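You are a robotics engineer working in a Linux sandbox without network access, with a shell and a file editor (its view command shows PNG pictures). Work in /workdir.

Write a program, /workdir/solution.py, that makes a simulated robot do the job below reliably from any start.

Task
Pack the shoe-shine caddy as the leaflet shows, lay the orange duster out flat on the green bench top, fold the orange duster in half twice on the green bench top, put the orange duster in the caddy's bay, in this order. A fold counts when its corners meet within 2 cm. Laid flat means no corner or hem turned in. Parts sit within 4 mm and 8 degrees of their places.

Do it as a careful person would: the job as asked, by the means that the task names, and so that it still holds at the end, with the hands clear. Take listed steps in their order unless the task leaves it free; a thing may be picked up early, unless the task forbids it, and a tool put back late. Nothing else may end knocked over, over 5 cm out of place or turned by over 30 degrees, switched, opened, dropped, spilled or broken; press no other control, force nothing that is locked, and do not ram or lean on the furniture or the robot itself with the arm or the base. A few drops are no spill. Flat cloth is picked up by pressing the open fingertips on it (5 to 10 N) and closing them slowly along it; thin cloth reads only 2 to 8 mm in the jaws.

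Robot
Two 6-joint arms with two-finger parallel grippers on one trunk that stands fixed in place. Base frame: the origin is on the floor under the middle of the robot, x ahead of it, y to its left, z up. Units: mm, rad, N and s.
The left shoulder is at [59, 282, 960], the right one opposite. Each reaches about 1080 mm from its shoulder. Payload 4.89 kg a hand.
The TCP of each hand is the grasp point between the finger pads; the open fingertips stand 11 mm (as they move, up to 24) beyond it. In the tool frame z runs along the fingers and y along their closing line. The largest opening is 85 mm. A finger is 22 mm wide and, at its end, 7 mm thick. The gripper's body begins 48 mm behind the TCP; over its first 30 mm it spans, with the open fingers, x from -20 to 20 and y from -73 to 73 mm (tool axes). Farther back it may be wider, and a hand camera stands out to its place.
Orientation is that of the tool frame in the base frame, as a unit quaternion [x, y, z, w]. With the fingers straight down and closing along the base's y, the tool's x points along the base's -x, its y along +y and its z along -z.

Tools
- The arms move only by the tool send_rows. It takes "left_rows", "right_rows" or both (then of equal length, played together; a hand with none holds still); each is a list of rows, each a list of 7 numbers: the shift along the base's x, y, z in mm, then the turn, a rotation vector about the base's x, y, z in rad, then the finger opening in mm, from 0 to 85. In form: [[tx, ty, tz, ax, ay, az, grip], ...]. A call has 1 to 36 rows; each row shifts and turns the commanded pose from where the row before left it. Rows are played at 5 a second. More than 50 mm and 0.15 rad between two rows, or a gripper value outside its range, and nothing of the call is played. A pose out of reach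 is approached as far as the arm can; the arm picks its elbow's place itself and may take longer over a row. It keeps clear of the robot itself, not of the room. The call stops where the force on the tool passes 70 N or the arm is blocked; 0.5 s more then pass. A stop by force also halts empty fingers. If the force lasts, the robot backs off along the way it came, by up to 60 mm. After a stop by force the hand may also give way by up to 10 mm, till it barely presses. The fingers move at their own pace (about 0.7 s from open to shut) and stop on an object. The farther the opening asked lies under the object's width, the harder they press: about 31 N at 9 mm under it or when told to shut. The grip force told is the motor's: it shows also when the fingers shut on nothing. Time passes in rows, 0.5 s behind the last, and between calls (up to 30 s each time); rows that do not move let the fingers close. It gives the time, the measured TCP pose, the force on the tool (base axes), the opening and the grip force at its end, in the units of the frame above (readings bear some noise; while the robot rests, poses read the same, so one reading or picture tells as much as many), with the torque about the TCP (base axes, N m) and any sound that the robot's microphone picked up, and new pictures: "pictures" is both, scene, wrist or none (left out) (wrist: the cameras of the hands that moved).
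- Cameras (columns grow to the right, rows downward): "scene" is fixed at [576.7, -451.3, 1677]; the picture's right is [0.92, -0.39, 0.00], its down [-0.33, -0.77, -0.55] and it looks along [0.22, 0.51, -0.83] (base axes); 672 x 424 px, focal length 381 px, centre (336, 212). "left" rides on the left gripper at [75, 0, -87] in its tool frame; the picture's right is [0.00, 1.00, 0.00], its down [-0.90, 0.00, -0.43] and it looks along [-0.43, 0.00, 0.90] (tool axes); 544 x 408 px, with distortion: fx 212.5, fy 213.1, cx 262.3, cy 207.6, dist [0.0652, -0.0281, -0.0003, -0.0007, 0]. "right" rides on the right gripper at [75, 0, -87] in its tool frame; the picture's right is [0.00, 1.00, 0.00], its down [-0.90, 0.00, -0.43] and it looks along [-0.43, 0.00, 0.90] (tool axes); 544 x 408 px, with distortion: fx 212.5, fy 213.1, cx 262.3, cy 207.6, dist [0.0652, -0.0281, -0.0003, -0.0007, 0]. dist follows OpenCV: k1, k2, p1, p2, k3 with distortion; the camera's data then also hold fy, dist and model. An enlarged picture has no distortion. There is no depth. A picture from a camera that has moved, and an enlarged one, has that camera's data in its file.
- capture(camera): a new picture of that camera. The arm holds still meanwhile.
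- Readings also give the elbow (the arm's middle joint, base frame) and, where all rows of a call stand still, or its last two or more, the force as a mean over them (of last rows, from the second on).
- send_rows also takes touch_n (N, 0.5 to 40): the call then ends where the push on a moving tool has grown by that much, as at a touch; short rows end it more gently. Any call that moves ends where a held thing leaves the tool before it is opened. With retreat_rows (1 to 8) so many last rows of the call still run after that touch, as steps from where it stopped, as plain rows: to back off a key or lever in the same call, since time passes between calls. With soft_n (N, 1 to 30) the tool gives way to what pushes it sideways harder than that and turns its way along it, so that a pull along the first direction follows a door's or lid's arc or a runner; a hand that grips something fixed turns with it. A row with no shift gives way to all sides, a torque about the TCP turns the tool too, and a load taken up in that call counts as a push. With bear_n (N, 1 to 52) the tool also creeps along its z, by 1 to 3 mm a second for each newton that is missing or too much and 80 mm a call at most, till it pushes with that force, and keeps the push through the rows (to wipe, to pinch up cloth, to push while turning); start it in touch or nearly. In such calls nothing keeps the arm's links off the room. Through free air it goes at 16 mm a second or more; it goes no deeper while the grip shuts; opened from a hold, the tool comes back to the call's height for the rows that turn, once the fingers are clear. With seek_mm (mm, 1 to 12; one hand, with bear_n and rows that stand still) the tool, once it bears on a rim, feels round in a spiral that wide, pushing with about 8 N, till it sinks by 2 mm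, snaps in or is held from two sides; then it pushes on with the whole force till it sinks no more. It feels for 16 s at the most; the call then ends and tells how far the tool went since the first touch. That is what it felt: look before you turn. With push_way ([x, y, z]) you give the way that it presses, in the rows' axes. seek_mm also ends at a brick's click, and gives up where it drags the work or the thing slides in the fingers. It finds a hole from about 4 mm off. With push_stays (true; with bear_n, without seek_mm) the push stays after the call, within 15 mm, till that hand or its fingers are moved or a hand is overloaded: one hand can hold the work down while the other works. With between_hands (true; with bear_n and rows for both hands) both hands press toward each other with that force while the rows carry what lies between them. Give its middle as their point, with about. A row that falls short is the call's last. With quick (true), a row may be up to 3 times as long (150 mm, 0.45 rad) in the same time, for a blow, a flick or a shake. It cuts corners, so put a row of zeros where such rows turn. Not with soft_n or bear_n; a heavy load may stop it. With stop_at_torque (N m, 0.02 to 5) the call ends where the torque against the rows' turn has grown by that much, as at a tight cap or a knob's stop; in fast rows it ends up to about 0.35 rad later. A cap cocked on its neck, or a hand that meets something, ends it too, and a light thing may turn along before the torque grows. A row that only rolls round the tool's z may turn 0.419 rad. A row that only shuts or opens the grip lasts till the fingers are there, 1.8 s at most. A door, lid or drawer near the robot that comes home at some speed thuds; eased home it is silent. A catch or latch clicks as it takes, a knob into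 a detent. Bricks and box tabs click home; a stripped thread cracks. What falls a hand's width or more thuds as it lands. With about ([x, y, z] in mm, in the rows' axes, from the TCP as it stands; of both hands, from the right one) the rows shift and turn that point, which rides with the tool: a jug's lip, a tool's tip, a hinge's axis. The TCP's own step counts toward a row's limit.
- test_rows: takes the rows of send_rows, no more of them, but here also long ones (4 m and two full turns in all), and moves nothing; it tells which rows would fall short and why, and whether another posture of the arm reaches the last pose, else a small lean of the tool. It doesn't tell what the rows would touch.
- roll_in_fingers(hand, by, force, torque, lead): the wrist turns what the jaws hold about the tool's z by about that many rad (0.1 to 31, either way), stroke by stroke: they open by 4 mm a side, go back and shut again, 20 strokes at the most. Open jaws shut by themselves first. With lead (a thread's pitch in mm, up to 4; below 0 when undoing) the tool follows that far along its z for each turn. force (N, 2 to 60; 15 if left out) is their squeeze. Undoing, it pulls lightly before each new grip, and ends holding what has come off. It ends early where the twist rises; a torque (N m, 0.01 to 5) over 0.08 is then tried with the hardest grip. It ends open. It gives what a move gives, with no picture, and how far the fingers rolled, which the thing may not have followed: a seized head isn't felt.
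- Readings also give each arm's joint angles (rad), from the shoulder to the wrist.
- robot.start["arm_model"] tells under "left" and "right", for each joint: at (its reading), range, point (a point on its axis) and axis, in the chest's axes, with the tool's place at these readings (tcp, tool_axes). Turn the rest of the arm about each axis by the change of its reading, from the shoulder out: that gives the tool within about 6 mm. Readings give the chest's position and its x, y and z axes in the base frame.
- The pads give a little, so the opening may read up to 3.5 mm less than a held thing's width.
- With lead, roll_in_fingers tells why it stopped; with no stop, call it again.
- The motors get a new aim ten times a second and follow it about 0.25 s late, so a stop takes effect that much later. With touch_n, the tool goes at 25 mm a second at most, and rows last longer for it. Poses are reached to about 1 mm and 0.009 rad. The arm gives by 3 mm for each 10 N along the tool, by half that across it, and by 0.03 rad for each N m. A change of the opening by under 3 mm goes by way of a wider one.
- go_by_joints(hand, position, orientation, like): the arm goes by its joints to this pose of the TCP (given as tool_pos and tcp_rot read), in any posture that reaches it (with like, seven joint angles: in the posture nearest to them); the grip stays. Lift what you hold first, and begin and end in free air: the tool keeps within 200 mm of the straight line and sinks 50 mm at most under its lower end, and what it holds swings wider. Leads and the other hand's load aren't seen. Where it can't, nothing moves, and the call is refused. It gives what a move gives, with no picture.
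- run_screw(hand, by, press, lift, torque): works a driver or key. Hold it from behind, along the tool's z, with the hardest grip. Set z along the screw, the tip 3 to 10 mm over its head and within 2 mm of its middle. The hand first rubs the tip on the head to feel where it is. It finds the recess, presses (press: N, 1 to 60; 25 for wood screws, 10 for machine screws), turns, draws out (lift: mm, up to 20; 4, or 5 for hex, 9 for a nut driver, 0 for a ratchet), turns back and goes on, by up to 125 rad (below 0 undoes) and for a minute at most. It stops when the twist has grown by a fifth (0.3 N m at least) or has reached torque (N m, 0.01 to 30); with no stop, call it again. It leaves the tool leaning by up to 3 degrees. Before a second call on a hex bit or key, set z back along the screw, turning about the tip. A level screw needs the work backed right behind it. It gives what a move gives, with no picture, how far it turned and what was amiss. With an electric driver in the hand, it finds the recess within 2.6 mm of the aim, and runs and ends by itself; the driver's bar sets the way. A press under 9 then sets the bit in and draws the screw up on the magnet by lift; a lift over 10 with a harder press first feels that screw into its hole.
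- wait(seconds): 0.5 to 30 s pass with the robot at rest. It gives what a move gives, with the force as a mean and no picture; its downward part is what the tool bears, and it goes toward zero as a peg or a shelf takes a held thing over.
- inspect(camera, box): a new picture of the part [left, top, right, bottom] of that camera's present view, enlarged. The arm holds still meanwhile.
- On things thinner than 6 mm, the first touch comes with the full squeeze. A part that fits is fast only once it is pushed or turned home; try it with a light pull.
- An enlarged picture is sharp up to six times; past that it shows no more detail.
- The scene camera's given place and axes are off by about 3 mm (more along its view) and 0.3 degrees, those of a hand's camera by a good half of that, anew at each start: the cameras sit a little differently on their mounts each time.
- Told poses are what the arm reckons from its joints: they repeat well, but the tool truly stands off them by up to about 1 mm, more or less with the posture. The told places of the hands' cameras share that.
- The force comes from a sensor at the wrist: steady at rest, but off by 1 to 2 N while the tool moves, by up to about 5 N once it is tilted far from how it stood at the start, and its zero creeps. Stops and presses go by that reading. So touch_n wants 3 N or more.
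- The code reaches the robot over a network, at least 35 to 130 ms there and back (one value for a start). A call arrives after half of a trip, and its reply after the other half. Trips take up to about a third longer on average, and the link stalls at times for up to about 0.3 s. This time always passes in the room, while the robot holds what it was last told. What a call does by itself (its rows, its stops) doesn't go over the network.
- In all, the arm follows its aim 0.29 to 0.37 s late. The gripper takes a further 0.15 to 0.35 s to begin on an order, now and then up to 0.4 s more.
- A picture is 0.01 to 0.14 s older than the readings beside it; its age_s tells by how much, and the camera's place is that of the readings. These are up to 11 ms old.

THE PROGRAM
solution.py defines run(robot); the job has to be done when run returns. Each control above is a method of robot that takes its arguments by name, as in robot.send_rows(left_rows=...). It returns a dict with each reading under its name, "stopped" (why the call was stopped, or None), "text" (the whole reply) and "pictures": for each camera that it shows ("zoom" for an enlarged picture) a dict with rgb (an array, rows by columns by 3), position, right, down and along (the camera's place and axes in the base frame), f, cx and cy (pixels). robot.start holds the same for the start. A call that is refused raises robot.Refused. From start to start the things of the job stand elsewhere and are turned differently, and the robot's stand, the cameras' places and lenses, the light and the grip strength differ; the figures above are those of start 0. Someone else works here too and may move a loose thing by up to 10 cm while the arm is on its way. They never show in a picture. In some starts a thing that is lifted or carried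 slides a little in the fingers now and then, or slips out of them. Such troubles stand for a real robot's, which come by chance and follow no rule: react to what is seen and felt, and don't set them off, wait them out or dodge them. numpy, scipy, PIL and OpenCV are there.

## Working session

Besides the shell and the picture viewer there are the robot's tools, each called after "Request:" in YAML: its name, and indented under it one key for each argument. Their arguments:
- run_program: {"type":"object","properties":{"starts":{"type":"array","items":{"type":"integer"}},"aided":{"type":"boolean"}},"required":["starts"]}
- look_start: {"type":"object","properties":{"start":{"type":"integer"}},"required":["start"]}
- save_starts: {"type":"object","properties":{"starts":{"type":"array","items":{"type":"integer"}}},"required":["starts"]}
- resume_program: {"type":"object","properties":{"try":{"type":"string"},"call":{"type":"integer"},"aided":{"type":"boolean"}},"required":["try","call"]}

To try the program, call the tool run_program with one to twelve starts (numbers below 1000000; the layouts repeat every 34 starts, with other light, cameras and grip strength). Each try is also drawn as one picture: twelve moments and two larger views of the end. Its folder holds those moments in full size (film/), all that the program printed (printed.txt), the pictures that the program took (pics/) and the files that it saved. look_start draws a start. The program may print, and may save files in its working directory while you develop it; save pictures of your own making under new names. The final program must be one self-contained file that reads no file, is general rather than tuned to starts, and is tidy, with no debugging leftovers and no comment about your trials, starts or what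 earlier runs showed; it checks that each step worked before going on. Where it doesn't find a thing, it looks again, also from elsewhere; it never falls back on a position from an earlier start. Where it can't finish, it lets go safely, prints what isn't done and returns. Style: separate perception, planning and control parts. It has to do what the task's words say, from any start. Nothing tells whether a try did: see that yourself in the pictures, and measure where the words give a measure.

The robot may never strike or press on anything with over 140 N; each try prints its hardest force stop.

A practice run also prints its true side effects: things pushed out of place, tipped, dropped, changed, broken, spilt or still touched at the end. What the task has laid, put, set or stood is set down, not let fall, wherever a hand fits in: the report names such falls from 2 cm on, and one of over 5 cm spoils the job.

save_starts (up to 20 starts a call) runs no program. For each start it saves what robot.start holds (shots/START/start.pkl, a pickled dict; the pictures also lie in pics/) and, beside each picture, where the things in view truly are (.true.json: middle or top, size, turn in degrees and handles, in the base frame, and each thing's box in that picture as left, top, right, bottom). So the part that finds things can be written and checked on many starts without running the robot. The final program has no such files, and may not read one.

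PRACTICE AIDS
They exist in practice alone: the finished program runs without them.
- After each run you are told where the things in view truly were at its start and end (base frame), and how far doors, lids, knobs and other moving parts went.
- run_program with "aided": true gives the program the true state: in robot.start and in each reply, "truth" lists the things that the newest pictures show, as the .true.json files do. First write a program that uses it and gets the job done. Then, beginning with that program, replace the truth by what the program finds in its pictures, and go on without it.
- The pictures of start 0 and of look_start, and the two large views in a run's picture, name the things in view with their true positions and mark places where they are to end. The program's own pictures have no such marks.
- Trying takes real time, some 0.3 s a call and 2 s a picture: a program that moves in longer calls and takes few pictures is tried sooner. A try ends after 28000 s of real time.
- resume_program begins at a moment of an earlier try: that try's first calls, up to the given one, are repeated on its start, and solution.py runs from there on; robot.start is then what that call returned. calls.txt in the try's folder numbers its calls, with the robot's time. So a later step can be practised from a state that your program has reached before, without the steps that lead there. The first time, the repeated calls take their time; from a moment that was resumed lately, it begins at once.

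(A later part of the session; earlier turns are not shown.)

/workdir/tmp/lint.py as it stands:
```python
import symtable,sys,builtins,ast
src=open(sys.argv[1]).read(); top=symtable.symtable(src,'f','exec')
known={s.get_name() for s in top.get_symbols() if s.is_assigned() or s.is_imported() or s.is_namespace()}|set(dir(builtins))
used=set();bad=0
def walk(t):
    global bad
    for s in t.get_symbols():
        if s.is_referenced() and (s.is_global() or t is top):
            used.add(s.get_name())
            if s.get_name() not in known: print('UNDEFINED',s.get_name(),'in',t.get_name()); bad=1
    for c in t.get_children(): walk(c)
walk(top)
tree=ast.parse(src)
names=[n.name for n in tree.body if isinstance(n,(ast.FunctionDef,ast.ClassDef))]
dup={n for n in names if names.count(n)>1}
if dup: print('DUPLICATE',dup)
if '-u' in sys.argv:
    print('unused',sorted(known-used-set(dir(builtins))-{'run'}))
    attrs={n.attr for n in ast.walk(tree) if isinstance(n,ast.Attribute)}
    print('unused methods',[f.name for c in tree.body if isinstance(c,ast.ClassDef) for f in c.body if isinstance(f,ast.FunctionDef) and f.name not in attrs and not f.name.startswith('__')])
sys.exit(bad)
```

```bash
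cd /workdir/runs; for s in 1 2 3 4 5 6 7 9 10 11 13 14; do echo "== $s"; grep -v "held thing" 064_start$s/dev.txt | cut -c1-110 | sed 's/; looking again//; s/ g[0-9]*//g; s/pinched //; s/seen //' | tr '\n' '|' | cut -c1-2300; echo; done
```

```text
== 1
{'unpinch': True} {'lean': 0.0, 'force': 4.0}|[22] 0.30/0.3 3:0.7 -:0.1 1:0.1 -:0.1 |[30] l:3 r:- w2.5 w4.8|[41] 0.42/0.41 2:0.5 3:0.4 -:0.2 -:0.1 |[48] l:3 r:2 w2.5 w2.5|[59] 0.57/0.55 -:0.6 -:0.6 -:0.4 -:0.3 |[66] l:- r:- w5.3 w3.1|[77] 0.79/0.77 -:0.8 2:0.8 3:0.7 -:0.1 |[85] l:3 r:2 w2.5 w2.5|[96] 0.90/0.88 in 31 true [-7, -54, 4, -50] z [1, 17, 2, 4] |    wipe 179deg [28, 28, 31, 29] [('l', 4)]|[129] 0.93/0.91 in 17 true [-9, -17, -14, 2] z [1, 8, 10, 1] |[136] l:0 r:1 w2.8 w2.5|[149] 0.84/0.83 in 47 true [4, -84, 5, -81] z [4, 9, 0, 0] |    wipe 179deg [44, 47, 47, 46] [('l', 1), ('l', 1)]|      call 151 send_rows right hand out of reach, approached as far as the arm can: row 24 (row 24: |duster: a hand fell short of itsoal|[156] 0.84/0.83 in 48 true [4, -84, 5, -81] z [4, 9, 0, 0] |    wipe 179deg [45, 48, 47, 46] [('l', 1), ('l', 1)]|      call 158 send_rows right hand out of reach, approached as far as the arm can: row 24 (row 24: |duster: a hand fell short of itsoal|[163] 0.84/0.83 in 48 true [4, -84, 5, -81] z [4, 9, 0, 0] |    wipe 179deg [44, 48, 47, 46] [('l', 1), ('l', 1)]|      call 165 send_rows right hand out of reach, approached as far as the arm can: row 24 (row 24: |duster: a hand fell short of itsoal|[170] 0.84/0.83 in 48 true [4, -84, 5, -81] z [4, 9, 0, 0] |    wipe 179deg [45, 48, 47, 46] [('l', 1), ('l', 1)]|      call 172 send_rows right hand out of reach, approached as far as the arm can: row 24 (row 24: |duster: a hand fell short of itsoal|GAVE UP the duster does not lie flat|real 851.0289671421051|

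== 2
{'unpinch': False} {'lean': 0.2, 'force': 4.0}|[22] 0.39/0.37 3:0.8 2:0.4 -:0.2 -:0.1 |[30] l:3 r:1 w2.4 w3.2|[39] 0.50/0.48 0:0.8 -:0.2 -:0.2 3:0.1 |[50] l:3 r:0 w2.8 w2.4|[59] 1.01/0.98 in 14 true [-15, 4, -18, -20] z [18, 0, 0, 15] |    wipe 140deg [14] [('r', 1)]|[76] 0.99/0.96 in 12 true [-15, 3, -7, -16] z [17, 0, 0, 18] |[87] l:2 r:1 w2.8 w2.4|[98] 1.01/0.98 in 8 true [-12, 2, -2, -3] z [0, 16, 12, 0] |    wipe -44deg [8] [('l', 1)]|[115] 0.96/0.92 in 13 true [-22, -1, -4, -9] z [0, 16, 12, 0] |[125] l:3 r:0 w2.8 w2.8|[136] 1.01/0.97 in 17 true [-37, -17, -18, 0] z [16, 0, 0, 18] |    wipe -44deg [17] [('l', 1)]|[156] 0.33/0.33 3:0.3 -:0.3 0:0.2 1:0.1 |[166] l:3 r:0 w2.4 w2.4|[175] 0.63/0.61 2:0.6 -:0.3 -:0.2 1:0.2 |[182] l:3 r:- w2.8 w5.2|[191] 0.73/0.71 2:0.7 -:0.7 0:0.1 1:0.1 |[202] l:2 r:1 w2.4 w2.8|[215] 0.94/0.91 2:0.9 0:0.6 3:0.2 -:0.1 |[225] l:3 r:0 w2.8 w14.0|duster: it is not in the jaws|GAVE UP the duster does not lie flat|real 1168.0641150474548|

== 3
{'unpinch': True} {'lean': 0.2, 'force': 4.0}|[24] 0.28/0.28 3:0.7 -:0.3 -:0.2 -:0.1 |[31] l:3 r:- w2.0 w4.0|[44] 0.88/0.85 2:0.8 3:0.5 0:0.2 -:0.2 |[52] l:3 r:2 w2.3 w2.3|[73] 0.81/0.8 in 51 true [-2, -97, -9, -59] z [8, 7, 0, 2] |    wipe 172deg [35, 41, 51, 47] [('r', 4)]|[107] 0.94/0.93 in 21 true [-6, -10, -10, -6] z [9, 5, 3, 11] |[115] l:0 r:1 w2.3 w1.6|[126] 1.02/1.0 in 3 true [-2, 4, 3, 6] z [3, 1, 0, 0] |FLAT|[136] r:- l:- w2.0 w2.3|[142] 0.50/0.5 [278, 137, 270, 125, 307, 300] top 758.0 |FOLD1 [36, -3, 0] [3, -7, 0]|[148] l:- w11.5|[149] lifted l w4.0|[155] 0.47/0.47 [272, 113, 262, 132, 299, 289] top 762.0 |FOLD1 [41, -5, 0] [2, -7, 0]|[161] l:- w13.7|[162] lifted l w10.8|[168] 0.28/0.29 -:0.4 -:0.2 2:0.2 -:0.1 |duster: it is not folded neatly|GAVE UP the duster is not folded in the bay|real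 830.8993666172028|

== 4
{'unpinch': False} {'lean': 0.0, 'force': 4.0}|[22] 0.30/0.3 0:0.8 3:0.4 -:0.4 -:0.2 |[31] l:0 r:- w2.9 w2.9|[40] 0.42/0.41 0:0.3 -:0.2 3:0.1 2:0.1 |[47] l:0 r:3 w2.3 w2.3|[56] 0.50/0.49 2:0.9 -:0.9 -:0.1 0:0.1 |[63] l:- r:2 w4.0 w2.3|[74] 0.75/0.73 2:0.8 -:0.8 1:0.7 |[81] l:1 r:2 w2.3 w2.3|[92] 1.03/1.0 in 18 true [-2, 5, -18, -17] z [1, 14, 11, 0] |    wipe -45deg [18] [('l', 1)]|[109] 0.76/0.74 1:0.9 2:0.9 0:0.7 3:0.2 |[116] l:1 r:2 w2.3 w2.3|[127] 0.99/0.97 in 11 true [-6, -5, -1, 0] z [0, 0, 0, 0] |    wipe -179deg [5, 11] [('r', 2)]|[151] 0.98/0.95 in 8 true [-4, -10, -10, -2] z [0, 0, 0, 0] |FLAT|[158] l:- r:- w2.3 w2.3|[164] 0.52/0.5 [267, 133, 270, 135, 296, 305] top 764.0 |FOLD1 [-6, -8, 3] [30, 22, 5]|[170] l:- w4.0|[171] lifted l w3.6|[177] 0.51/0.48 [272, 118, 276, 129, 301, 300] top 764.0 |FOLD1 [-6, -7, 3] [26, 26, 12]|[183] l:- w4.0|[184] lifted l w4.0|[190] 0.49/0.47 [268, 125, 263, 118, 296, 288] top 763.0 |FOLD1 [4, -3, 2] [32, 23, 10]|[196] l:- w7.9|[197] lifted l w6.5|[203] 0.26/0.26 [135, 135, 129, 122, 184, 184] top 778.0 |FOLD2 SPREAD 49 xy 45 [[-3, -1, 1], [-32, 32, 19], [12, 32, 20]]|[210] l:0 w3.6|[212] laid l w3.2|[218] 0.14/0.29 -:0.4 -:0.3 -:0.1 -:0.1 |STOWED SPREAD 214 xy 214 [[8, 8, 0], [24, -20, 23], [-179, 47, 25]] wall -18 turn 8|[232] 0.18/0.31 -:0.7 -:0.2 -:0.1 -:0.1 |PAT SPREAD 222 xy 221 [[5, 9, 0], [25, -30, 6], [-185, 41, 26]]|duster: it is not folded neatly|GAVE UP the duster is not folded in the bay|real 1180.2337880134583|

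== 5
{'unpinch': True} {'lean': 0.0, 'force': 4.0}|[22] 0.44/0.44 0:0.9 2:0.7 3:0.7 1:0.0 |[29] l:3 r:2 w2.4 w2.4|[40] 0.90/0.89 in 24 true [5, -62, -10, 4] z [0, 3, 5, 1] |    wipe -2deg [46, 24, 6] [('r', 3)]|      call 42 send_rows right hand out of reach, approached as far as the arm can: row 23 (row 23: |duster: a hand fell short of itsoal|[47] 0.90/0.89 in 24 true [5, -62, -10, 4] z [0, 3, 5, 1] |    wipe -2deg [46, 24, 7] [('r', 3)]|      call 49 send_rows right hand out of reach, approached as far as the arm can: row 23 (row 23: |duster: a hand fell short of itsoal|[54] 0.90/0.89 in 24 true [5, -62, -10, 4] z [0, 3, 5, 1] |    wipe -2deg [46, 24, 6] [('r', 3)]|      call 56 send_rows right hand out of reach, approached as far as the arm can: row 22 (row 22: |duster: a hand fell short of itsoal|[61] 0.90/0.89 in 24 true [5, -62, -10, 4] z [0, 3, 5, 1] |    wipe -1deg [46, 24, 6] [('r', 3)]|      call 63 send_rows right hand out of reach, approached as far as the arm can: row 22 (row 22: |duster: a hand fell short of itsoal|[68] 0.90/0.89 in 24 true [5, -62, -10, 4] z [0, 3, 5, 1] |    wipe -2deg [46, 24, 6] [('r', 3)]|      call 70 send_rows right hand out of reach, approached as far as the arm can: row 22 (row 22: |duster: a hand fell short of itsoal|[75] 0.90/0.89 in 24 true [5, -62, -10, 4] z [0, 3, 5, 1] |    wipe -1deg [46, 24, 6] [('r', 3)]|      call 77 send_rows right hand out of reach, approached as far as the arm can: row 22 (row 22: |duster: a hand fell short of itsoal|[82] 0.90/0.89 in 24 true [5, -62, -10, 4] z [0, 3, 5, 1] |    wipe -1deg [46, 24, 6] [('r', 3)]|      call 84 send_rows right hand out of reach, approached as far as the arm can: row 22 (row 22: |duster: a hand fell short of itsoal|[89] 0.90/0.89 in 24 true [5, -62, -10, 4] z [0, 3, 5, 1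] |    wipe -2deg [46, 24, 6] [('r', 3)]|      call 91 send_rows right hand out of reach, approached as far as the arm can: row 22 (row 22: |duster: a hand fell short of itsoal|GAVE UP the duster does not lie flat|real 310.24637961387634|

== 6
{'unpinch': False} {'lean': 0.2, 'force': 4.0}|[22] 0.27/0.26 [125, 151, 153, 111, 190, 189] top 816.0 |[30] l:3 r:- w3.5 w7.7|[43] 0.28/0.28 0:0.5 3:0.3 -:0.2 -:0.1 |[53] l:3 r:0 w2.4 w2.1|[64] 0.69/0.67 1:0.8 0:0.6 3:0.2 -:0.1 |[71] l:1 r:0 w2.4 w2.4|[80] 1.01/0.97 in 9 true [1, -3, -29, -18] z [10, 19, 0, 0] |    wipe -46deg [9] [('l', 1)]|[97] 0.98/0.94 in 5 true [2, -3, -41, -18] z [8, 19, 0, 4] |FLAT|[104] l:- r:- w2.4 w2.4|[110] 0.52/0.49 [130, 267, 135, 276, 300, 304] top 762.0 |FOLD1 [-2, 10, 13] [32, 31, 8]|[117] r:- w3.1|[118] lifted r w3.1|[125] 0.48/0.47 [130, 260, 130, 259, 292, 289] top 761.0 |FOLD1 [-1, 9, 15] [14, 25, 13]|[131] l:- w7.3|[132] lifted l w4.5|[138] 0.48/0.46 [131, 260, 121, 262, 290, 290] top 761.0 |FOLD1 [0, 10, 14] [11, 30, 13]|[144] l:- w3.5|[145] lifted l w3.5|[151] 0.46/0.44 1:0.8 0:0.4 -:0.4 -:0.3 |duster: it is not folded neatly|GAVE UP the duster is not folded in the bay|real 837.3342397212982|

== 7
{'unpinch': True} {'lean': 0.2, 'force': 4.0}|[22] 0.30/0.3 3:0.6 -:0.3 -:0.1 0:0.1 |[29] l:3 r:0 w2.3 w4.3|[40] 0.47/0.46 2:0.9 3:0.1 -:0.1 1:0.1 |[51] l:2 r:- w2.3 w8.2|[68] 0.93/0.91 in 22 true [-66, -41, -2, -7] z [13, 19, 4, 0] |    wipe -143deg [22] [('l', 1)]|[84] 0.94/0.92 in 29 true [-35, -15, -3, -4] z [13, 23, 4, 0] |[91] l:3 r:0 w2.3 w2.3|[102] 0.89/0.87 in 32 true [-89, -16, -49, 6] z [3, 0, 7, 4] |    wipe -180deg [29, 32, 31, 47] [('r', 4)]|[135] 0.96/0.94 in 18 true [-29, -20, -2, -3] z [6, 0, 7, 8] |[142] l:2 r:1 w2.3 w2.3|[153] 0.82/0.8 in 54 true [-104, -5, -81, 6] z [0, 2, 27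, 0] |    wipe 174deg [46, 51, 54, 61] [('r', 4)]|[186] 0.66/0.66 2:0.9 0:0.6 -:0.2 -:0.2 |[193] l:2 r:3 w2.3 w2.3|duster: it is not in the jaws|[198] 0.29/0.3 3:0.4 2:0.2 2:0.2 0:0.0 |[207] l:2 r:3 w2.3 w2.3|duster: it is not in the jaws|[217] 0.34/0.33 1:0.4 -:0.2 -:0.2 -:0.2 |[225] l:1 r:- w2.3 w3.3|duster: it is not in the jaws|[235] 0.21/0.2 -:0.2 2:0.1 -:0.1 3:0.1 |[241] l:- w4.3|duster: it is not in the jaws|[245] 0.23/0.24 -:0.3 1:0.2 2:0.1 0:0.1 |[252] l:- w2.3|duster: it is not in the jaws|GAVE UP the duster does not lie flat|real 1261.5428218841553|

== 9
{'unpinch': True} {'lean': 0.0, 'force': 4.0}|[26] 0.28/0.29 3:0.5 0:0.2 -:0.1 -:0.1 |[35] l:0 r:- w1.6 w2.4|[48] 0.36/0.35 -:0.2 0:0.2 -:0.1 -:0.1 |[55] l:- r:- w2.4 w2.9|[70] 0.42/0.42 -:0.8 0:0.5 -:0.3 -:0.3 |[77] l:- r:0 w2.9 w2.4|[90] 0.58/0.57 -:0.6 1:0.6 -:0.4 -:0.4 |[97] l:- r:1 w3.6 w2.4|[112] 0.92/0.88 in 33 true [3, -111, -44, -3] z [0, 14, 7, 15] |    wipe 92deg [28, 72] [('r', 2)]|[134] 0.85/0.84 in 62 true [-96, -22, -19, -2] z [0, 1, 0, 16] |    wipe 178deg [11, 21, 62, 70] [('r', 1), ('r', 1)]|[168] 0.97/0.94 in 8 true [4, -21, -17, -2] z [0, 11, 0, 16] |FLAT|[178] l:- r:- w2.4 w2.4|[184] 0.52/0.5 -:0.6 0:0.3 2:0.3 -:0.2 |duster: it is not folded neatly|GAVE UP the duster is not folded in the bay|real 919.6809506416321|

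== 10
{'unpinch': False} {'lean': 0.2, 'force': 4.0}|[22] 0.35/0.34 3:0.8 2:0.4 1:0.1 -:0.1 |[29] l:3 r:2 w2.6 w2.6|[40] 0.92/0.9 in 19 true [6, -45, -8, 4] z [0, 2, 5, 0] |[47] l:0 r:1 w2.6 w2.6|[56] 0.91/0.89 in 31 true [3, -51, 4, -51] z [2, 3, 6, 9] |    wipe 179deg [26, 29, 31, 28] [('r', 4)]|[88] 0.93/0.91 in 16 true [-17, -9, -6, 3] z [0, 12, 3, 10] |[99] l:3 r:2 w1.9 w2.6|[110] 0.95/0.94 in 16 true [6, -36, 3, -26] z [0, 0, 10, 0] |[118] l:0 r:1 w11.2 w10.9|[137] 0.84/0.83 in 47 true [-9, -58, 4, -48] z [2, 11, 2, 3] |    wipe 180deg [43, 47, 47, 49] [('r', 4)]|[172] 0.85/0.83 in 44 true [-32, -31, -7, -19] z [0, 11, 5, 3] |    wipe 88deg [69, 31, 44, 54] [('r', 4)]|[204] 0.96/0.94 in 14 true [-5, -12, -6, 1] z [0, 12, 4, 3] |[211] l:3 r:2 w2.6 w2.6|duster: it is not in the jaws|[221] 0.40/0.38 0:0.8 1:0.6 -:0.4 -:0.2 |[232] l:0 r:1 w2.6 w0.0|duster: it is not in the jaws|[239] 0.39/0.37 0:0.6 1:0.5 -:0.3 -:0.1 |[246] l:0 r:- w1.9 w2.6|duster: it is not in the jaws|[251] 0.45/0.43 0:0.9 1:0.5 -:0.2 -:0.1 |[259] l:0 r:1 w2.6 w2.6|duster: it is not in the jaws|[269] 0.37/0.36 0:0.8 -:0.3 -:0.1 1:0.1 |[275] l:- w3.5|duster: it is not in the jaws|GAVE UP the duster does not lie flat|real 1279.321140050888|

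== 11
{'unpinch': True} {'lean': 0.2, 'force': 4.0}|[22] 0.33/0.33 3:0.7 2:0.6 -:0.1 0:0.1 |[32] l:3 r:2 w2.0 w2.0|[45] 0.71/0.72 0:0.9 1:0.7 2:0.4 3:0.1 |[52] l:0 r:1 w2.9 w2.3|[63] 0.88/0.87 in 35 true [3, -76, -4, -55] z [6, 4, 0, 16] |    wipe 173deg [31, 32, 35, 46] [('r', 4)]|[94] 0.87/0.86 in 34 true [-28, -11, -11, -28] z [0, 10, 0, 15] |[104] l:3 r:2 w2.9 w2.0|[117] 1.00/0.98 in 8 true [7, 0, -8, -1] z [0, 0, 10, 2] |    wipe 133deg [8] [('r', 1)]|[135] 0.40/0.4 0:0.6 -:0.4 1:0.2 -:0.1 |[143] l:- w3.2|[149] 0.39/0.38 -:0.3 3:0.3 -:0.2 -:0.2 |[159] l:3 r:- w2.9 w4.4|[170] 0.48/0.48 0:0.8 -:0.4 3:0.1 3:0.1 |[179] l:0 r:- w2.9 w4.4|[194] 0.88/0.86 in 33 true [-58, -65, -8, -62] z [5, 1, 0, 20] |    wipe 177deg [29, 31, 33, 51] [('r', 4)]|      call 222 send_rows stopped in row 17 (left hand): the force on the tool passed its limit at 74|[230] 0.86/0.87 2:0.8 0:0.6 3:0.2 -:0.2 |[240] l:3 r:2 w0.0 w2.9|duster: it is not in the jaws|[247] 0.83/0.85 0:0.7 2:0.7 -:0.3 3:0.2 |[257] l:3 r:2 w2.9 w2.3|duster: it is not in the jaws|[267] 0.30/0.3 -:0.8 0:0.5 2:0.1 -:0.0 |[277] l:0 r:2 w2.0 w7.2|duster: it is not in the jaws|GAVE UP the duster does not lie flat|real 1375.0488858222961|

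== 13
{'unpinch': True} {'lean': 0.0, 'force': 4.0}|[22] 0.46/0.46 2:0.9 3:0.8 0:0.5 |[31] l:- w2.8|[39] 0.29/0.26 2:0.7 -:0.2 0:0.1 -:0.1 |[49] l:2 r:- w2.0 w2.0|[62] 0.40/0.37 1:0.9 -:0.4 2:0.1 -:0.1 |[71] l:2 r:1 w0.0 w2.5|duster: it is not in the jaws|[78] 0.38/0.38 -:0.2 -:0.1 1:0.1 2:0.1 |[88] l:- r:1 w0.0 w2.8|duster: it is not in the jaws|[95] 0.42/0.37 -:0.4 1:0.3 2:0.1 -:0.1 |[105] l:- r:- w2.8 w2.5|[116] 0.59/0.53 2:0.5 -:0.3 0:0.3 -:0.3 |[127] l:2 r:- w2.0 w2.8|[138] 0.72/0.65 -:0.5 0:0.3 1:0.2 2:0.2 |[150] l:- r:0 w0.0 w2.8|duster: it is not in the jaws|[157] 0.69/0.6 -:0.5 0:0.2 1:0.2 -:0.1 |[167] l:- r:- w62.4 w3.9|duster: it is not in the jaws|[176] 0.24/0.22 -:0.3 -:0.1 0:0.1 -:0.0 |[182] r:1 w13.2|GAVE UP the duster does not lie flat|real 1299.155653476715|

== 14
{'unpinch': False} {'lean': 0.2, 'force': 4.0}|[22] 0.37/0.36 2:0.9 3:0.7 -:0.3 1:0.1 |[29] l:3 r:2 w2.3 w2.3|[40] 0.88/0.87 in 31 true [6, -30, -24, 3] z [0, 2, 9, 2] |    wipe 176deg [25, 9, 31, 31] [('r', 4)]|[76] 0.96/0.94 in 14 true [1, -5, -7, -5] z [0, 3, -1, 1] |[84] l:0 r:1 w2.3 w2.3|[95] 0.91/0.89 in 31 true [4, -45, 3, -49] z [3, 2, 2, 10] |    wipe 180deg [27, 29, 31, 27] [('r', 4)]|      call 100 send_rows the right forearm leant on something, up to 13 N|      call 101 send_rows the right forearm leant on something, up to 49 N|      call 102 send_rows the right forearm leant on something, up to 72 N|stopped in row 4 (right ha|      call 103 send_rows the right forearm leant on something, up to 50 N|      call 104 send_rows the right forearm leant on something, up to 80 N|stopped in row 3 (right ha|      call 105 send_rows the right forearm leant on something, up to 45 N|      call 106 send_rows the right forearm leant on something, up to 56 N|stopped in row 1 (right ha|      call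 107 send_rows the right forearm leant on something, up to 50 N|      call 108 send_rows the right forearm leant on something, up to 8 N|      call 109 send_rows the right forearm leant on something, up to 8 N|      call 110 send_rows the right forearm leant on something, up to 11 N|      call 111 send_rows the right forearm leant on something, up to 11 N|      call 112 send_rows the right forearm leant on something, up to 9 N|      call 113 send_rows the right forearm leant on something, up to 7 N|      call 114 send_rows the right forearm leant on something, up to 7 N|      call 115 send_rows the right forearm leant on something, up to 8 N|      call 116 send_rows the right forearm leant on something, up to 11 N|      call 117 send_rows the right forearm leant on something, up to 11 N|      call 118 send_rows the right forearm leant on something, up to 9 N|      call 119 send_rows the right forearm leant on something, up to 9 N|      call 120 send_rows the right forearm leant on something, up to 8 N|      call 121 send_rows the right forearm leant on something, up to 8 N|      call 122 send_rows the right forearm leant on something, up to 11 N|      call 123 send_rows the right forearm leant on something, up to 11 N|      call 124 send_rows the right forearm leant on som
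```

```bash
cd /workdir && ls src exp tmp && wc -l src/*.py && cat mk.sh
```

```text
exp:
c0.py
c1.py
cl.py
core0.py
dev.py
e1.py
e2.py
e3.py
e4.py
e5.py
e6.py
e7.py
e8.py
f1.py
pk.py
rs.py
v.py
x1.py

src:
a_head.py
b_geom.py
b_shapes.py
c1_see.py
c2_things.py
c3_cloth.py
d_arm.py
e_plan.py
f_cloth_plan.py
g_control.py
h_work.py
i_pack.py
j_cloth.py

tmp:
a.png
b.png
b1.py
c1.py
common.py
d1.txt
d2.txt
d3.py
d4.py
dry.py
dv.py
ed.py
f2.py
f_sfold_backup.py
fd.py
g1.py
g2.py
hi.py
last.sh
lint.py
m0.png
m1.png
m1.py
m12.png
m13.png
m18.png
m2.png
m2.py
m3.png
m3.py
m4.png
m4.py
m5.png
m6.png
mont.py
o1.txt
o2.txt
p1.py
p10.py
p11.py
p12.py
p13.py
p14.py
p2.py
p3.py
p4.py
p5.py
p6.py
p7.py
p8.py
p9.py
pl1.py
pl2.py
pl3.py
pl4.py
queue.txt
s1.py
s2.py
s2a.txt
s2b.txt
s3.py
s4.py
s5.py
s6.py
s7.py
s8.py
src_before_flip
src_before_pipeline
t_ik.py
tab.py
tab2.py
top.py
tq.py
v1.py
v2.py
vz.py
zs.py
    19 src/a_head.py
   233 src/b_geom.py
   107 src/b_shapes.py
   145 src/c1_see.py
   239 src/c2_things.py
   224 src/c3_cloth.py
    75 src/d_arm.py
   352 src/e_plan.py
   382 src/f_cloth_plan.py
    99 src/g_control.py
   139 src/h_work.py
   192 src/i_pack.py
   332 src/j_cloth.py
  2538 total
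#!/bin/bash
# mk.sh exp/file... : build an experiment as solution.py
cd /workdir; cat src/[a-y]*.py exp/dev.py "$@" > solution.py; python3 tmp/lint.py solution.py && echo built
```

```bash
cd /workdir && cat src/j_cloth.py
```

```text
# ======================================================================================
# The job: the duster
# ======================================================================================

class ClothHands:
    """What the hands do with cloth: pinch, carry, release, wipe and pat."""

    def __init__(self, place):
        self.place, self.hands, self.arms = place, place.hands, place.arms
        self.misses = dict.fromkeys(HANDS, 0)  # pinches in a row that each hand has lost

    def press_down(self, openings, force, **options):
        for _ in range(3):
            self.hands.work_jaws({hand: [opening] * 4 for hand, opening in openings.items()},
                                 bear_n=force, push_way=DOWN, **options)
            if min(self.hands.force(hand)[2] for hand in openings) > 0.6 * force:
                break

    def lower(self, poses, openings, touch):
        self.hands.move({hand: [pose.moved(25 * UP)] for hand, pose in poses.items()}, opening=openings)
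        self.hands.move({hand: [pose.moved(3 * UP)] for hand, pose in poses.items()}, step=8, touch_n=touch)

    def slide_jaws(self, handling, last=9.0, step=3.3):
        """Narrow the openings while pressing down."""
        count = 1 + int(min(pinch.opening - last for pinch in handling.pinches.values()) / step)
        rows = {}
        for hand, pinch in handling.pinches.items():
            widths = np.linspace(pinch.opening, last, count)
            rows[hand] = np.array([[*pinch.inward * (not pinch.even) * (a - b) / 2, fingertip(b) - fingertip(a),
                                    *left_of(pinch.inward) * (pinch.roll(a) - pinch.roll(b)), 0, b]
                                   for a, b in zip(widths, widths[1:])])
        self.hands.send(rows, bear_n=handling.force, push_way=DOWN)

    def take(self, handling):
        """Press the open fingertips on the cloth and close them along it."""
        hands, grips = self.hands, handling.grips
        openings = {hand: pinch.opening for hand, pinch in handling.pinches.items()}
        note("plan", None, handling)
        self.place.bring({hand: hover(self.arms[hand], grip) for hand, grip in grips.items()}, max(openings.values()))
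        self.lower(grips, openings, 10)
        self.press_down(openings, handling.force)
        self.slide_jaws(handling)
        hands.work_jaws({hand: [0] for hand in grips})
        for _ in range(3):
            if min(hands.squeeze(hand) for hand in grips) < 12:
                hands.send({hand: np.tile([0, 0, 0.4, 0, 0, 0, 0], (4, 1)) for hand in grips})
        note("pinched", None, handling)
        self.check_hold(grips)

    def holds(self, hand):
        return self.hands.opening[hand] == 0 and self.hands.width(hand) > 0.8

    def check_hold(self, hands):
        empty = [hand for hand in hands if not self.holds(hand)]
        for hand in empty:
            self.misses[hand] += 1
        if empty:
            raise Trouble("it is not in the jaws")

    def carry(self, paths, step=35):
        try:
            self.place.follow(paths, step=step, rest=2)
        finally:
            self.check_hold(paths)

    def release(self, ways, sweep, opening):
        """Open the jaws and sweep on, so that the hindmost finger unrolls what was pinched."""
        self.hands.work_jaws({hand: [opening] * 2 for hand in ways})
        paths = {}
        for hand, way in ways.items():
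            pose = self.hands.pose(hand)
            tip = tip_of(pose, opening)
            paths[hand] = [fingers_at(self.arms[hand], tip + at(ahead * way, rise), pose.yaw, opening, pose.lean) or pose
                           for ahead, rise in ((sweep, 0), (sweep + 8, 25), (sweep, 90))]
        self.hands.move(paths, step=18)

    def withdraw(self, hand):
        """Open the jaws a little and draw the fingers back along themselves."""
        self.hands.work_jaws({hand: [26, 26]})
        pose = self.hands.pose(hand)
        self.hands.move({hand: [pose.moved(-45 * pose.rot[:, 2])]}, step=15)
        self.place.rise(hand, 60)

    def unpinch(self, handling):
        """Open the jaws as they were closed, so that the ruck between them lies down again, and lift them."""
        hands, rows = self.hands, {}
        for hand, pinch in handling.pinches.items():
            inward = turn2(hands.pose(hand).yaw - handling.grips[hand].yaw) @ pinch.inward
            rows[hand] = np.array([[*-inward * pinch.opening / 8, 0, 0, 0, 0, share * pinch.opening]
                                   for share in (0.3, 0.55, 0.8, 1.05)])
        hands.send(rows)
        hands.move({hand: [hands.pose(hand).moved(30 * UP)] for hand in rows}, step=15)
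        for hand in rows:
            self.place.rise(hand, 60)

    def wipe(self, wipe):
        hands, holder, wiper = self.hands, wipe.holder, other(wipe.holder)
        firsts = {holder: wipe.pin, wiper: wipe.strokes[0][0]}
        self.place.bring({hand: hover(self.arms[hand], pose) for hand, pose in firsts.items()}, wipe.JAWS)
        self.lower({holder: wipe.pin}, {holder: wipe.JAWS}, 8)
        self.press_down({holder: wipe.JAWS}, 5)
        self.press_down({holder: wipe.JAWS}, 14, push_stays=True)
        for first, last in wipe.strokes:
            self.lower({wiper: first}, {wiper: wipe.JAWS}, 4)
            self.press_down({wiper: wipe.JAWS}, WIPE["force"])
            hands.move({wiper: [last.moved((hands.pose(wiper).pos - first.pos) * UP)]}, step=8, bear_n=WIPE["force"], push_way=DOWN)
            note("wiped", None, wipe)
            hands.move({wiper: [hands.pose(wiper).moved(28 * UP)]})
        for hand in (wiper, holder):
            self.place.rise(hand, 70)

    def pat(self, hand, spots, z, force=12.0):
        """Press the cloth down with shut fingers, at one spot after the other."""
        hands, yaw = self.hands, self.hands.pose(hand).yaw
        for pose in filter(None, (fingers_at(self.arms[hand], at(spot, z), yaw) for spot in spots)):
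            hands.move({hand: [pose.moved(45 * UP), pose.moved(22 * UP)]}, opening={hand: 8.0}, step=25)
            hands.move({hand: [pose.moved(-8 * UP)]}, step=8, touch_n=force)
            hands.move({hand: [hands.pose(hand).moved(45 * UP)]}, step=25)

    def let_go(self, site):
        """Set down whatever the jaws still hold, and lift the hands clear."""
        hands = self.hands
        if holding := [hand for hand in HANDS if self.holds(hand)]:
            hand = max(holding, key=hands.width)
            hands.work_jaws({other(hand): [40, 40]})
            if hands.pose(hand).pos[2] > BENCH_Z + 70:
                self.place.rise(other(hand), 60)
                self.place.park(other(hand))
                hands.move({hand: plan_lowering(self.arms, self.place.scene, site, hand, hands.pose(hand))}, step=35, rest=2)
        hands.work_jaws({hand: [40, 40] for hand in HANDS})
        for hand in HANDS:
            if hands.pose(hand).pos[2] < BENCH_Z + 100:
                self.place.rise(hand, 80)


class Folder:
    """Lays the duster flat, folds it twice and puts it in the bay."""

    ROUNDS, SPREADS = 5, 24

    def __init__(self, place):
        self.place, self.hands, self.scene, self.arms = place, place.hands, place.scene, place.arms
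        self.cloth = ClothHands(place)
        self.expected = out_of(self.scene.caddy, (-30, 290, 0))[:2]
        self.site = None
        self.chance = np.random.default_rng(0)

    def look(self, thickness=2.0):
        """Find the duster, first where it should be."""
        spots = [self.expected] + [out_of(self.scene.caddy, (x, y, 0))[:2] for x, y in
                                   ((-30, 290), (-30, -290), (-60, 0), (-30, 560), (220, 400), (-30, -480), (220, -380))]
        for spot in spots:
            for distance in (420, 490):
                hand = self.place.nearer_hand(spot)
                aim = spot + 0.1 * distance * unit(self.arms[hand].base[:2] - spot)
                sights = self.place.look(hand, aim, distance) or self.place.look(other(hand), aim, distance)
                duster = find_duster(sights[0], self.scene, self.scene.floor_at(spot) + thickness) if sights else None
                if duster is None:
                    break
                self.expected = spot = duster.middle
                if duster.whole or distance > 420:
                    note("seen", None, duster)
                    return duster
        raise Trouble("the duster is not to be seen")

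    def recover(self, trouble):
        print(f"duster: {trouble}; looking again")
        self.cloth.let_go(self.site)

    def stretch(self, yaws, station):
        """Draw the hands apart till the cloth between them is taut; gives their span then."""
        hands, site = self.hands, self.site
        across = at(left_of(heading(site.yaw)), 0)

        def span():
            return (tip_of(hands.pose("left")) - tip_of(hands.pose("right"))) @ across

        def pull():
            return (hands.force("right") - hands.force("left")) @ across / 2

        slack = pull()
        for _ in range(6):
            paths = site.paths(self.arms, yaws, min(span() + 90, 375), [station])
            if span() > 370 or not paths_are_clear(self.arms, self.scene, paths, 0):
                break
            hands.move(paths, step=2.5, touch_n=3)
            hands.work_jaws({hand: [0, 0, 0] for hand in HANDS})
            self.cloth.check_hold(HANDS)
            if pull() - slack > 1.5:
                return span() - (pull() - slack - 1.0) / 0.6
        return span()

    def spread(self, handling):
        site, cloth = self.site, self.cloth
        cloth.take(handling)
        cloth.carry({hand: path[:1 - len(site.DRAW)] for hand, path in handling.paths.items()})
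        self.expected, cloth.misses = site.middle, dict.fromkeys(HANDS, 0)
        yaws = {hand: path[-1].yaw for hand, path in handling.paths.items()}
        draws = (site.paths(self.arms, yaws, span, site.DRAW) for span in np.arange(self.stretch(yaws, site.DRAW[0]), 90, -20))
        planned = {hand: path[-len(site.DRAW):] for hand, path in handling.paths.items()}
        cloth.carry(next((paths for paths in draws if paths_are_clear(self.arms, self.scene, paths, 30)), planned))
        if OPT["unpinch"]:
            cloth.unpinch(handling)
        else:
            cloth.release(dict.fromkeys(HANDS, -heading(site.yaw)), 0, 28)

    def move_over(self, duster):
        """Take the duster up by some spot of its edge, and draw it out over the site."""
        outline = duster.outline
        for tried, i in enumerate(self.chance.integers(len(outline), size=40)):
            inward = left_of(unit(outline[(i + 12) % len(outline)] - outline[i - 12]))
            edge = outline[i] + 1.5 * max(tried - 10, 0) * inward
            pinch = Pinch(edge, inward, 50.0, z=self.scene.floor_at(edge) + 2)
            if handling := plan_move(self.arms, self.scene, self.site, pinch):
                self.cloth.take(handling)
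                self.cloth.carry(handling.paths)
                self.cloth.unpinch(handling)
                self.expected = self.site.middle
                return
        raise Trouble("it can't be taken up")

    def smooth_out(self, duster):
        """Wipe out the hems and corners that are turned in on top, the near ones first."""
        tried = []
        while duster.open and len(tried) < 7:
            flaws = [flaw for flaw in duster.to_wipe
                     if all(flaw.way @ old.way < 0.9 or flaw.depth < old.depth - 3 for old in tried)]
            if not flaws:
                break
            flaw = max(flaws, key=lambda flaw: flaw.depth - 4 * flaw.way @ heading(self.site.yaw))
            tried.append(flaw)
            wipes = plan_wipes(self.arms, self.scene, duster, flaw)
            note("flaw", None, flaw, self.site, wipes)
            for wipe in wipes:
                self.cloth.wipe(wipe)
            duster = self.look() if wipes else duster
        return duster

    def flatten(self):
        """Spread and wipe the duster till it lies flat; gives the plan of its first fold."""
        best, stale = 0.0, 0
        for count in range(self.SPREADS):
            duster = self.look()
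            self.site = self.site or next(find_sites(self.arms, self.scene, duster.middle), None)
            if self.site is None:
                raise Trouble("there is no room to lay the duster out")
            try:
                duster = self.smooth_out(duster)
                if duster.turned_in <= FLAT + max(count - 10, 0) / 2 and (fold := plan_first_fold(self.arms, self.scene, duster)):
                    return fold
                best, stale = (duster.share, 0) if duster.share > min(best + 0.03, 0.85) else (best, stale + 1)
                spreads = list(itertools.islice(plan_spreads(self.arms, self.scene, self.site, duster, self.cloth.misses), 2))
                if spreads and stale < 4:
                    self.spread(spreads[-1 if stale == 2 else 0])
                else:
                    best = 0.0
                    self.move_over(duster)
            except Trouble as trouble:
                self.recover(trouble)
        raise Trouble("the duster does not lie flat")

    def look_for_folded(self, length, thickness):
        duster = self.look(thickness)
        if duster.misfit(length, DUSTER_SIDE / 2) > 25:
            raise Trouble("it is not folded neatly")
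        return duster

    def fold_once(self, handling):
        self.cloth.take(handling)
        self.cloth.carry(handling.paths, step=25)
        self.cloth.release(dict.fromkeys(HANDS, handling.way), 20, 22)

    def take_all_layers(self, handling, least):
        """Pinch and lift a little; tells whether the jaws are as wide as all layers make them, else puts it back."""
        (hand, path), = handling.paths.items()
        self.cloth.take(handling)
        self.cloth.carry({hand: path[:1]}, step=25)
        note("lifted", None, handling)
        if self.hands.width(hand) >= least:
            return True
        self.hands.move({hand: [path[0].toward(handling.grips[hand], 0.3).at_height(handling.grips[hand].pos[2] + 8)]}, step=15)
        self.cloth.unpinch(handling)
        return False

    def fold_again(self, spine):
        """Fold the halved duster across its spine; gives the way that its end was turned."""
        for count in range(4):
            folds = list(plan_second_folds(self.arms, self.scene, self.look_for_folded(DUSTER_SIDE, 4), spine))
            note("fold1", None, spine)
            if not folds:
                break
            fold = folds[count % len(folds)]
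            if self.take_all_layers(fold, 5.0):
                (hand, path), = fold.paths.items()
                self.cloth.carry({hand: path[1:]}, step=25)
                self.cloth.withdraw(hand)
                self.expected = self.expected + DUSTER_SIDE / 4 * fold.way
                return fold.way
        raise Trouble("both layers could not be turned over")

    def stow(self, way, spine):
        duster = self.look_for_folded(DUSTER_SIDE / 2, 8)
        note("fold2", None, way, spine)
        handling = plan_stow(self.arms, self.scene, duster, way - spine)
        if handling is None:
            raise Trouble("there is no way to the bay")
        self.cloth.take(handling)
        self.cloth.carry(handling.paths, step=25)
        note("laid", None, handling)
        self.cloth.unpinch(handling)
        self.expected = out_of(self.scene.caddy, at(BAY.middle, 0))[:2]
        duster = self.look(8)
        note("stowed", None, handling, duster, self)
        if duster.misfit(DUSTER_SIDE / 2, DUSTER_SIDE / 2) > 25:
            raise Trouble("it is not folded neatly")

    def finish(self):
        for _ in range(self.ROUNDS):
            fold = self.flatten()
            note("flat")
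            try:
                self.fold_once(fold)
                self.stow(self.fold_again(fold.way), fold.way)
                return
            except Trouble as trouble:
                self.recover(trouble)
        raise Trouble("the duster is not folded in the bay")


OPT = dict(unpinch=False)
```

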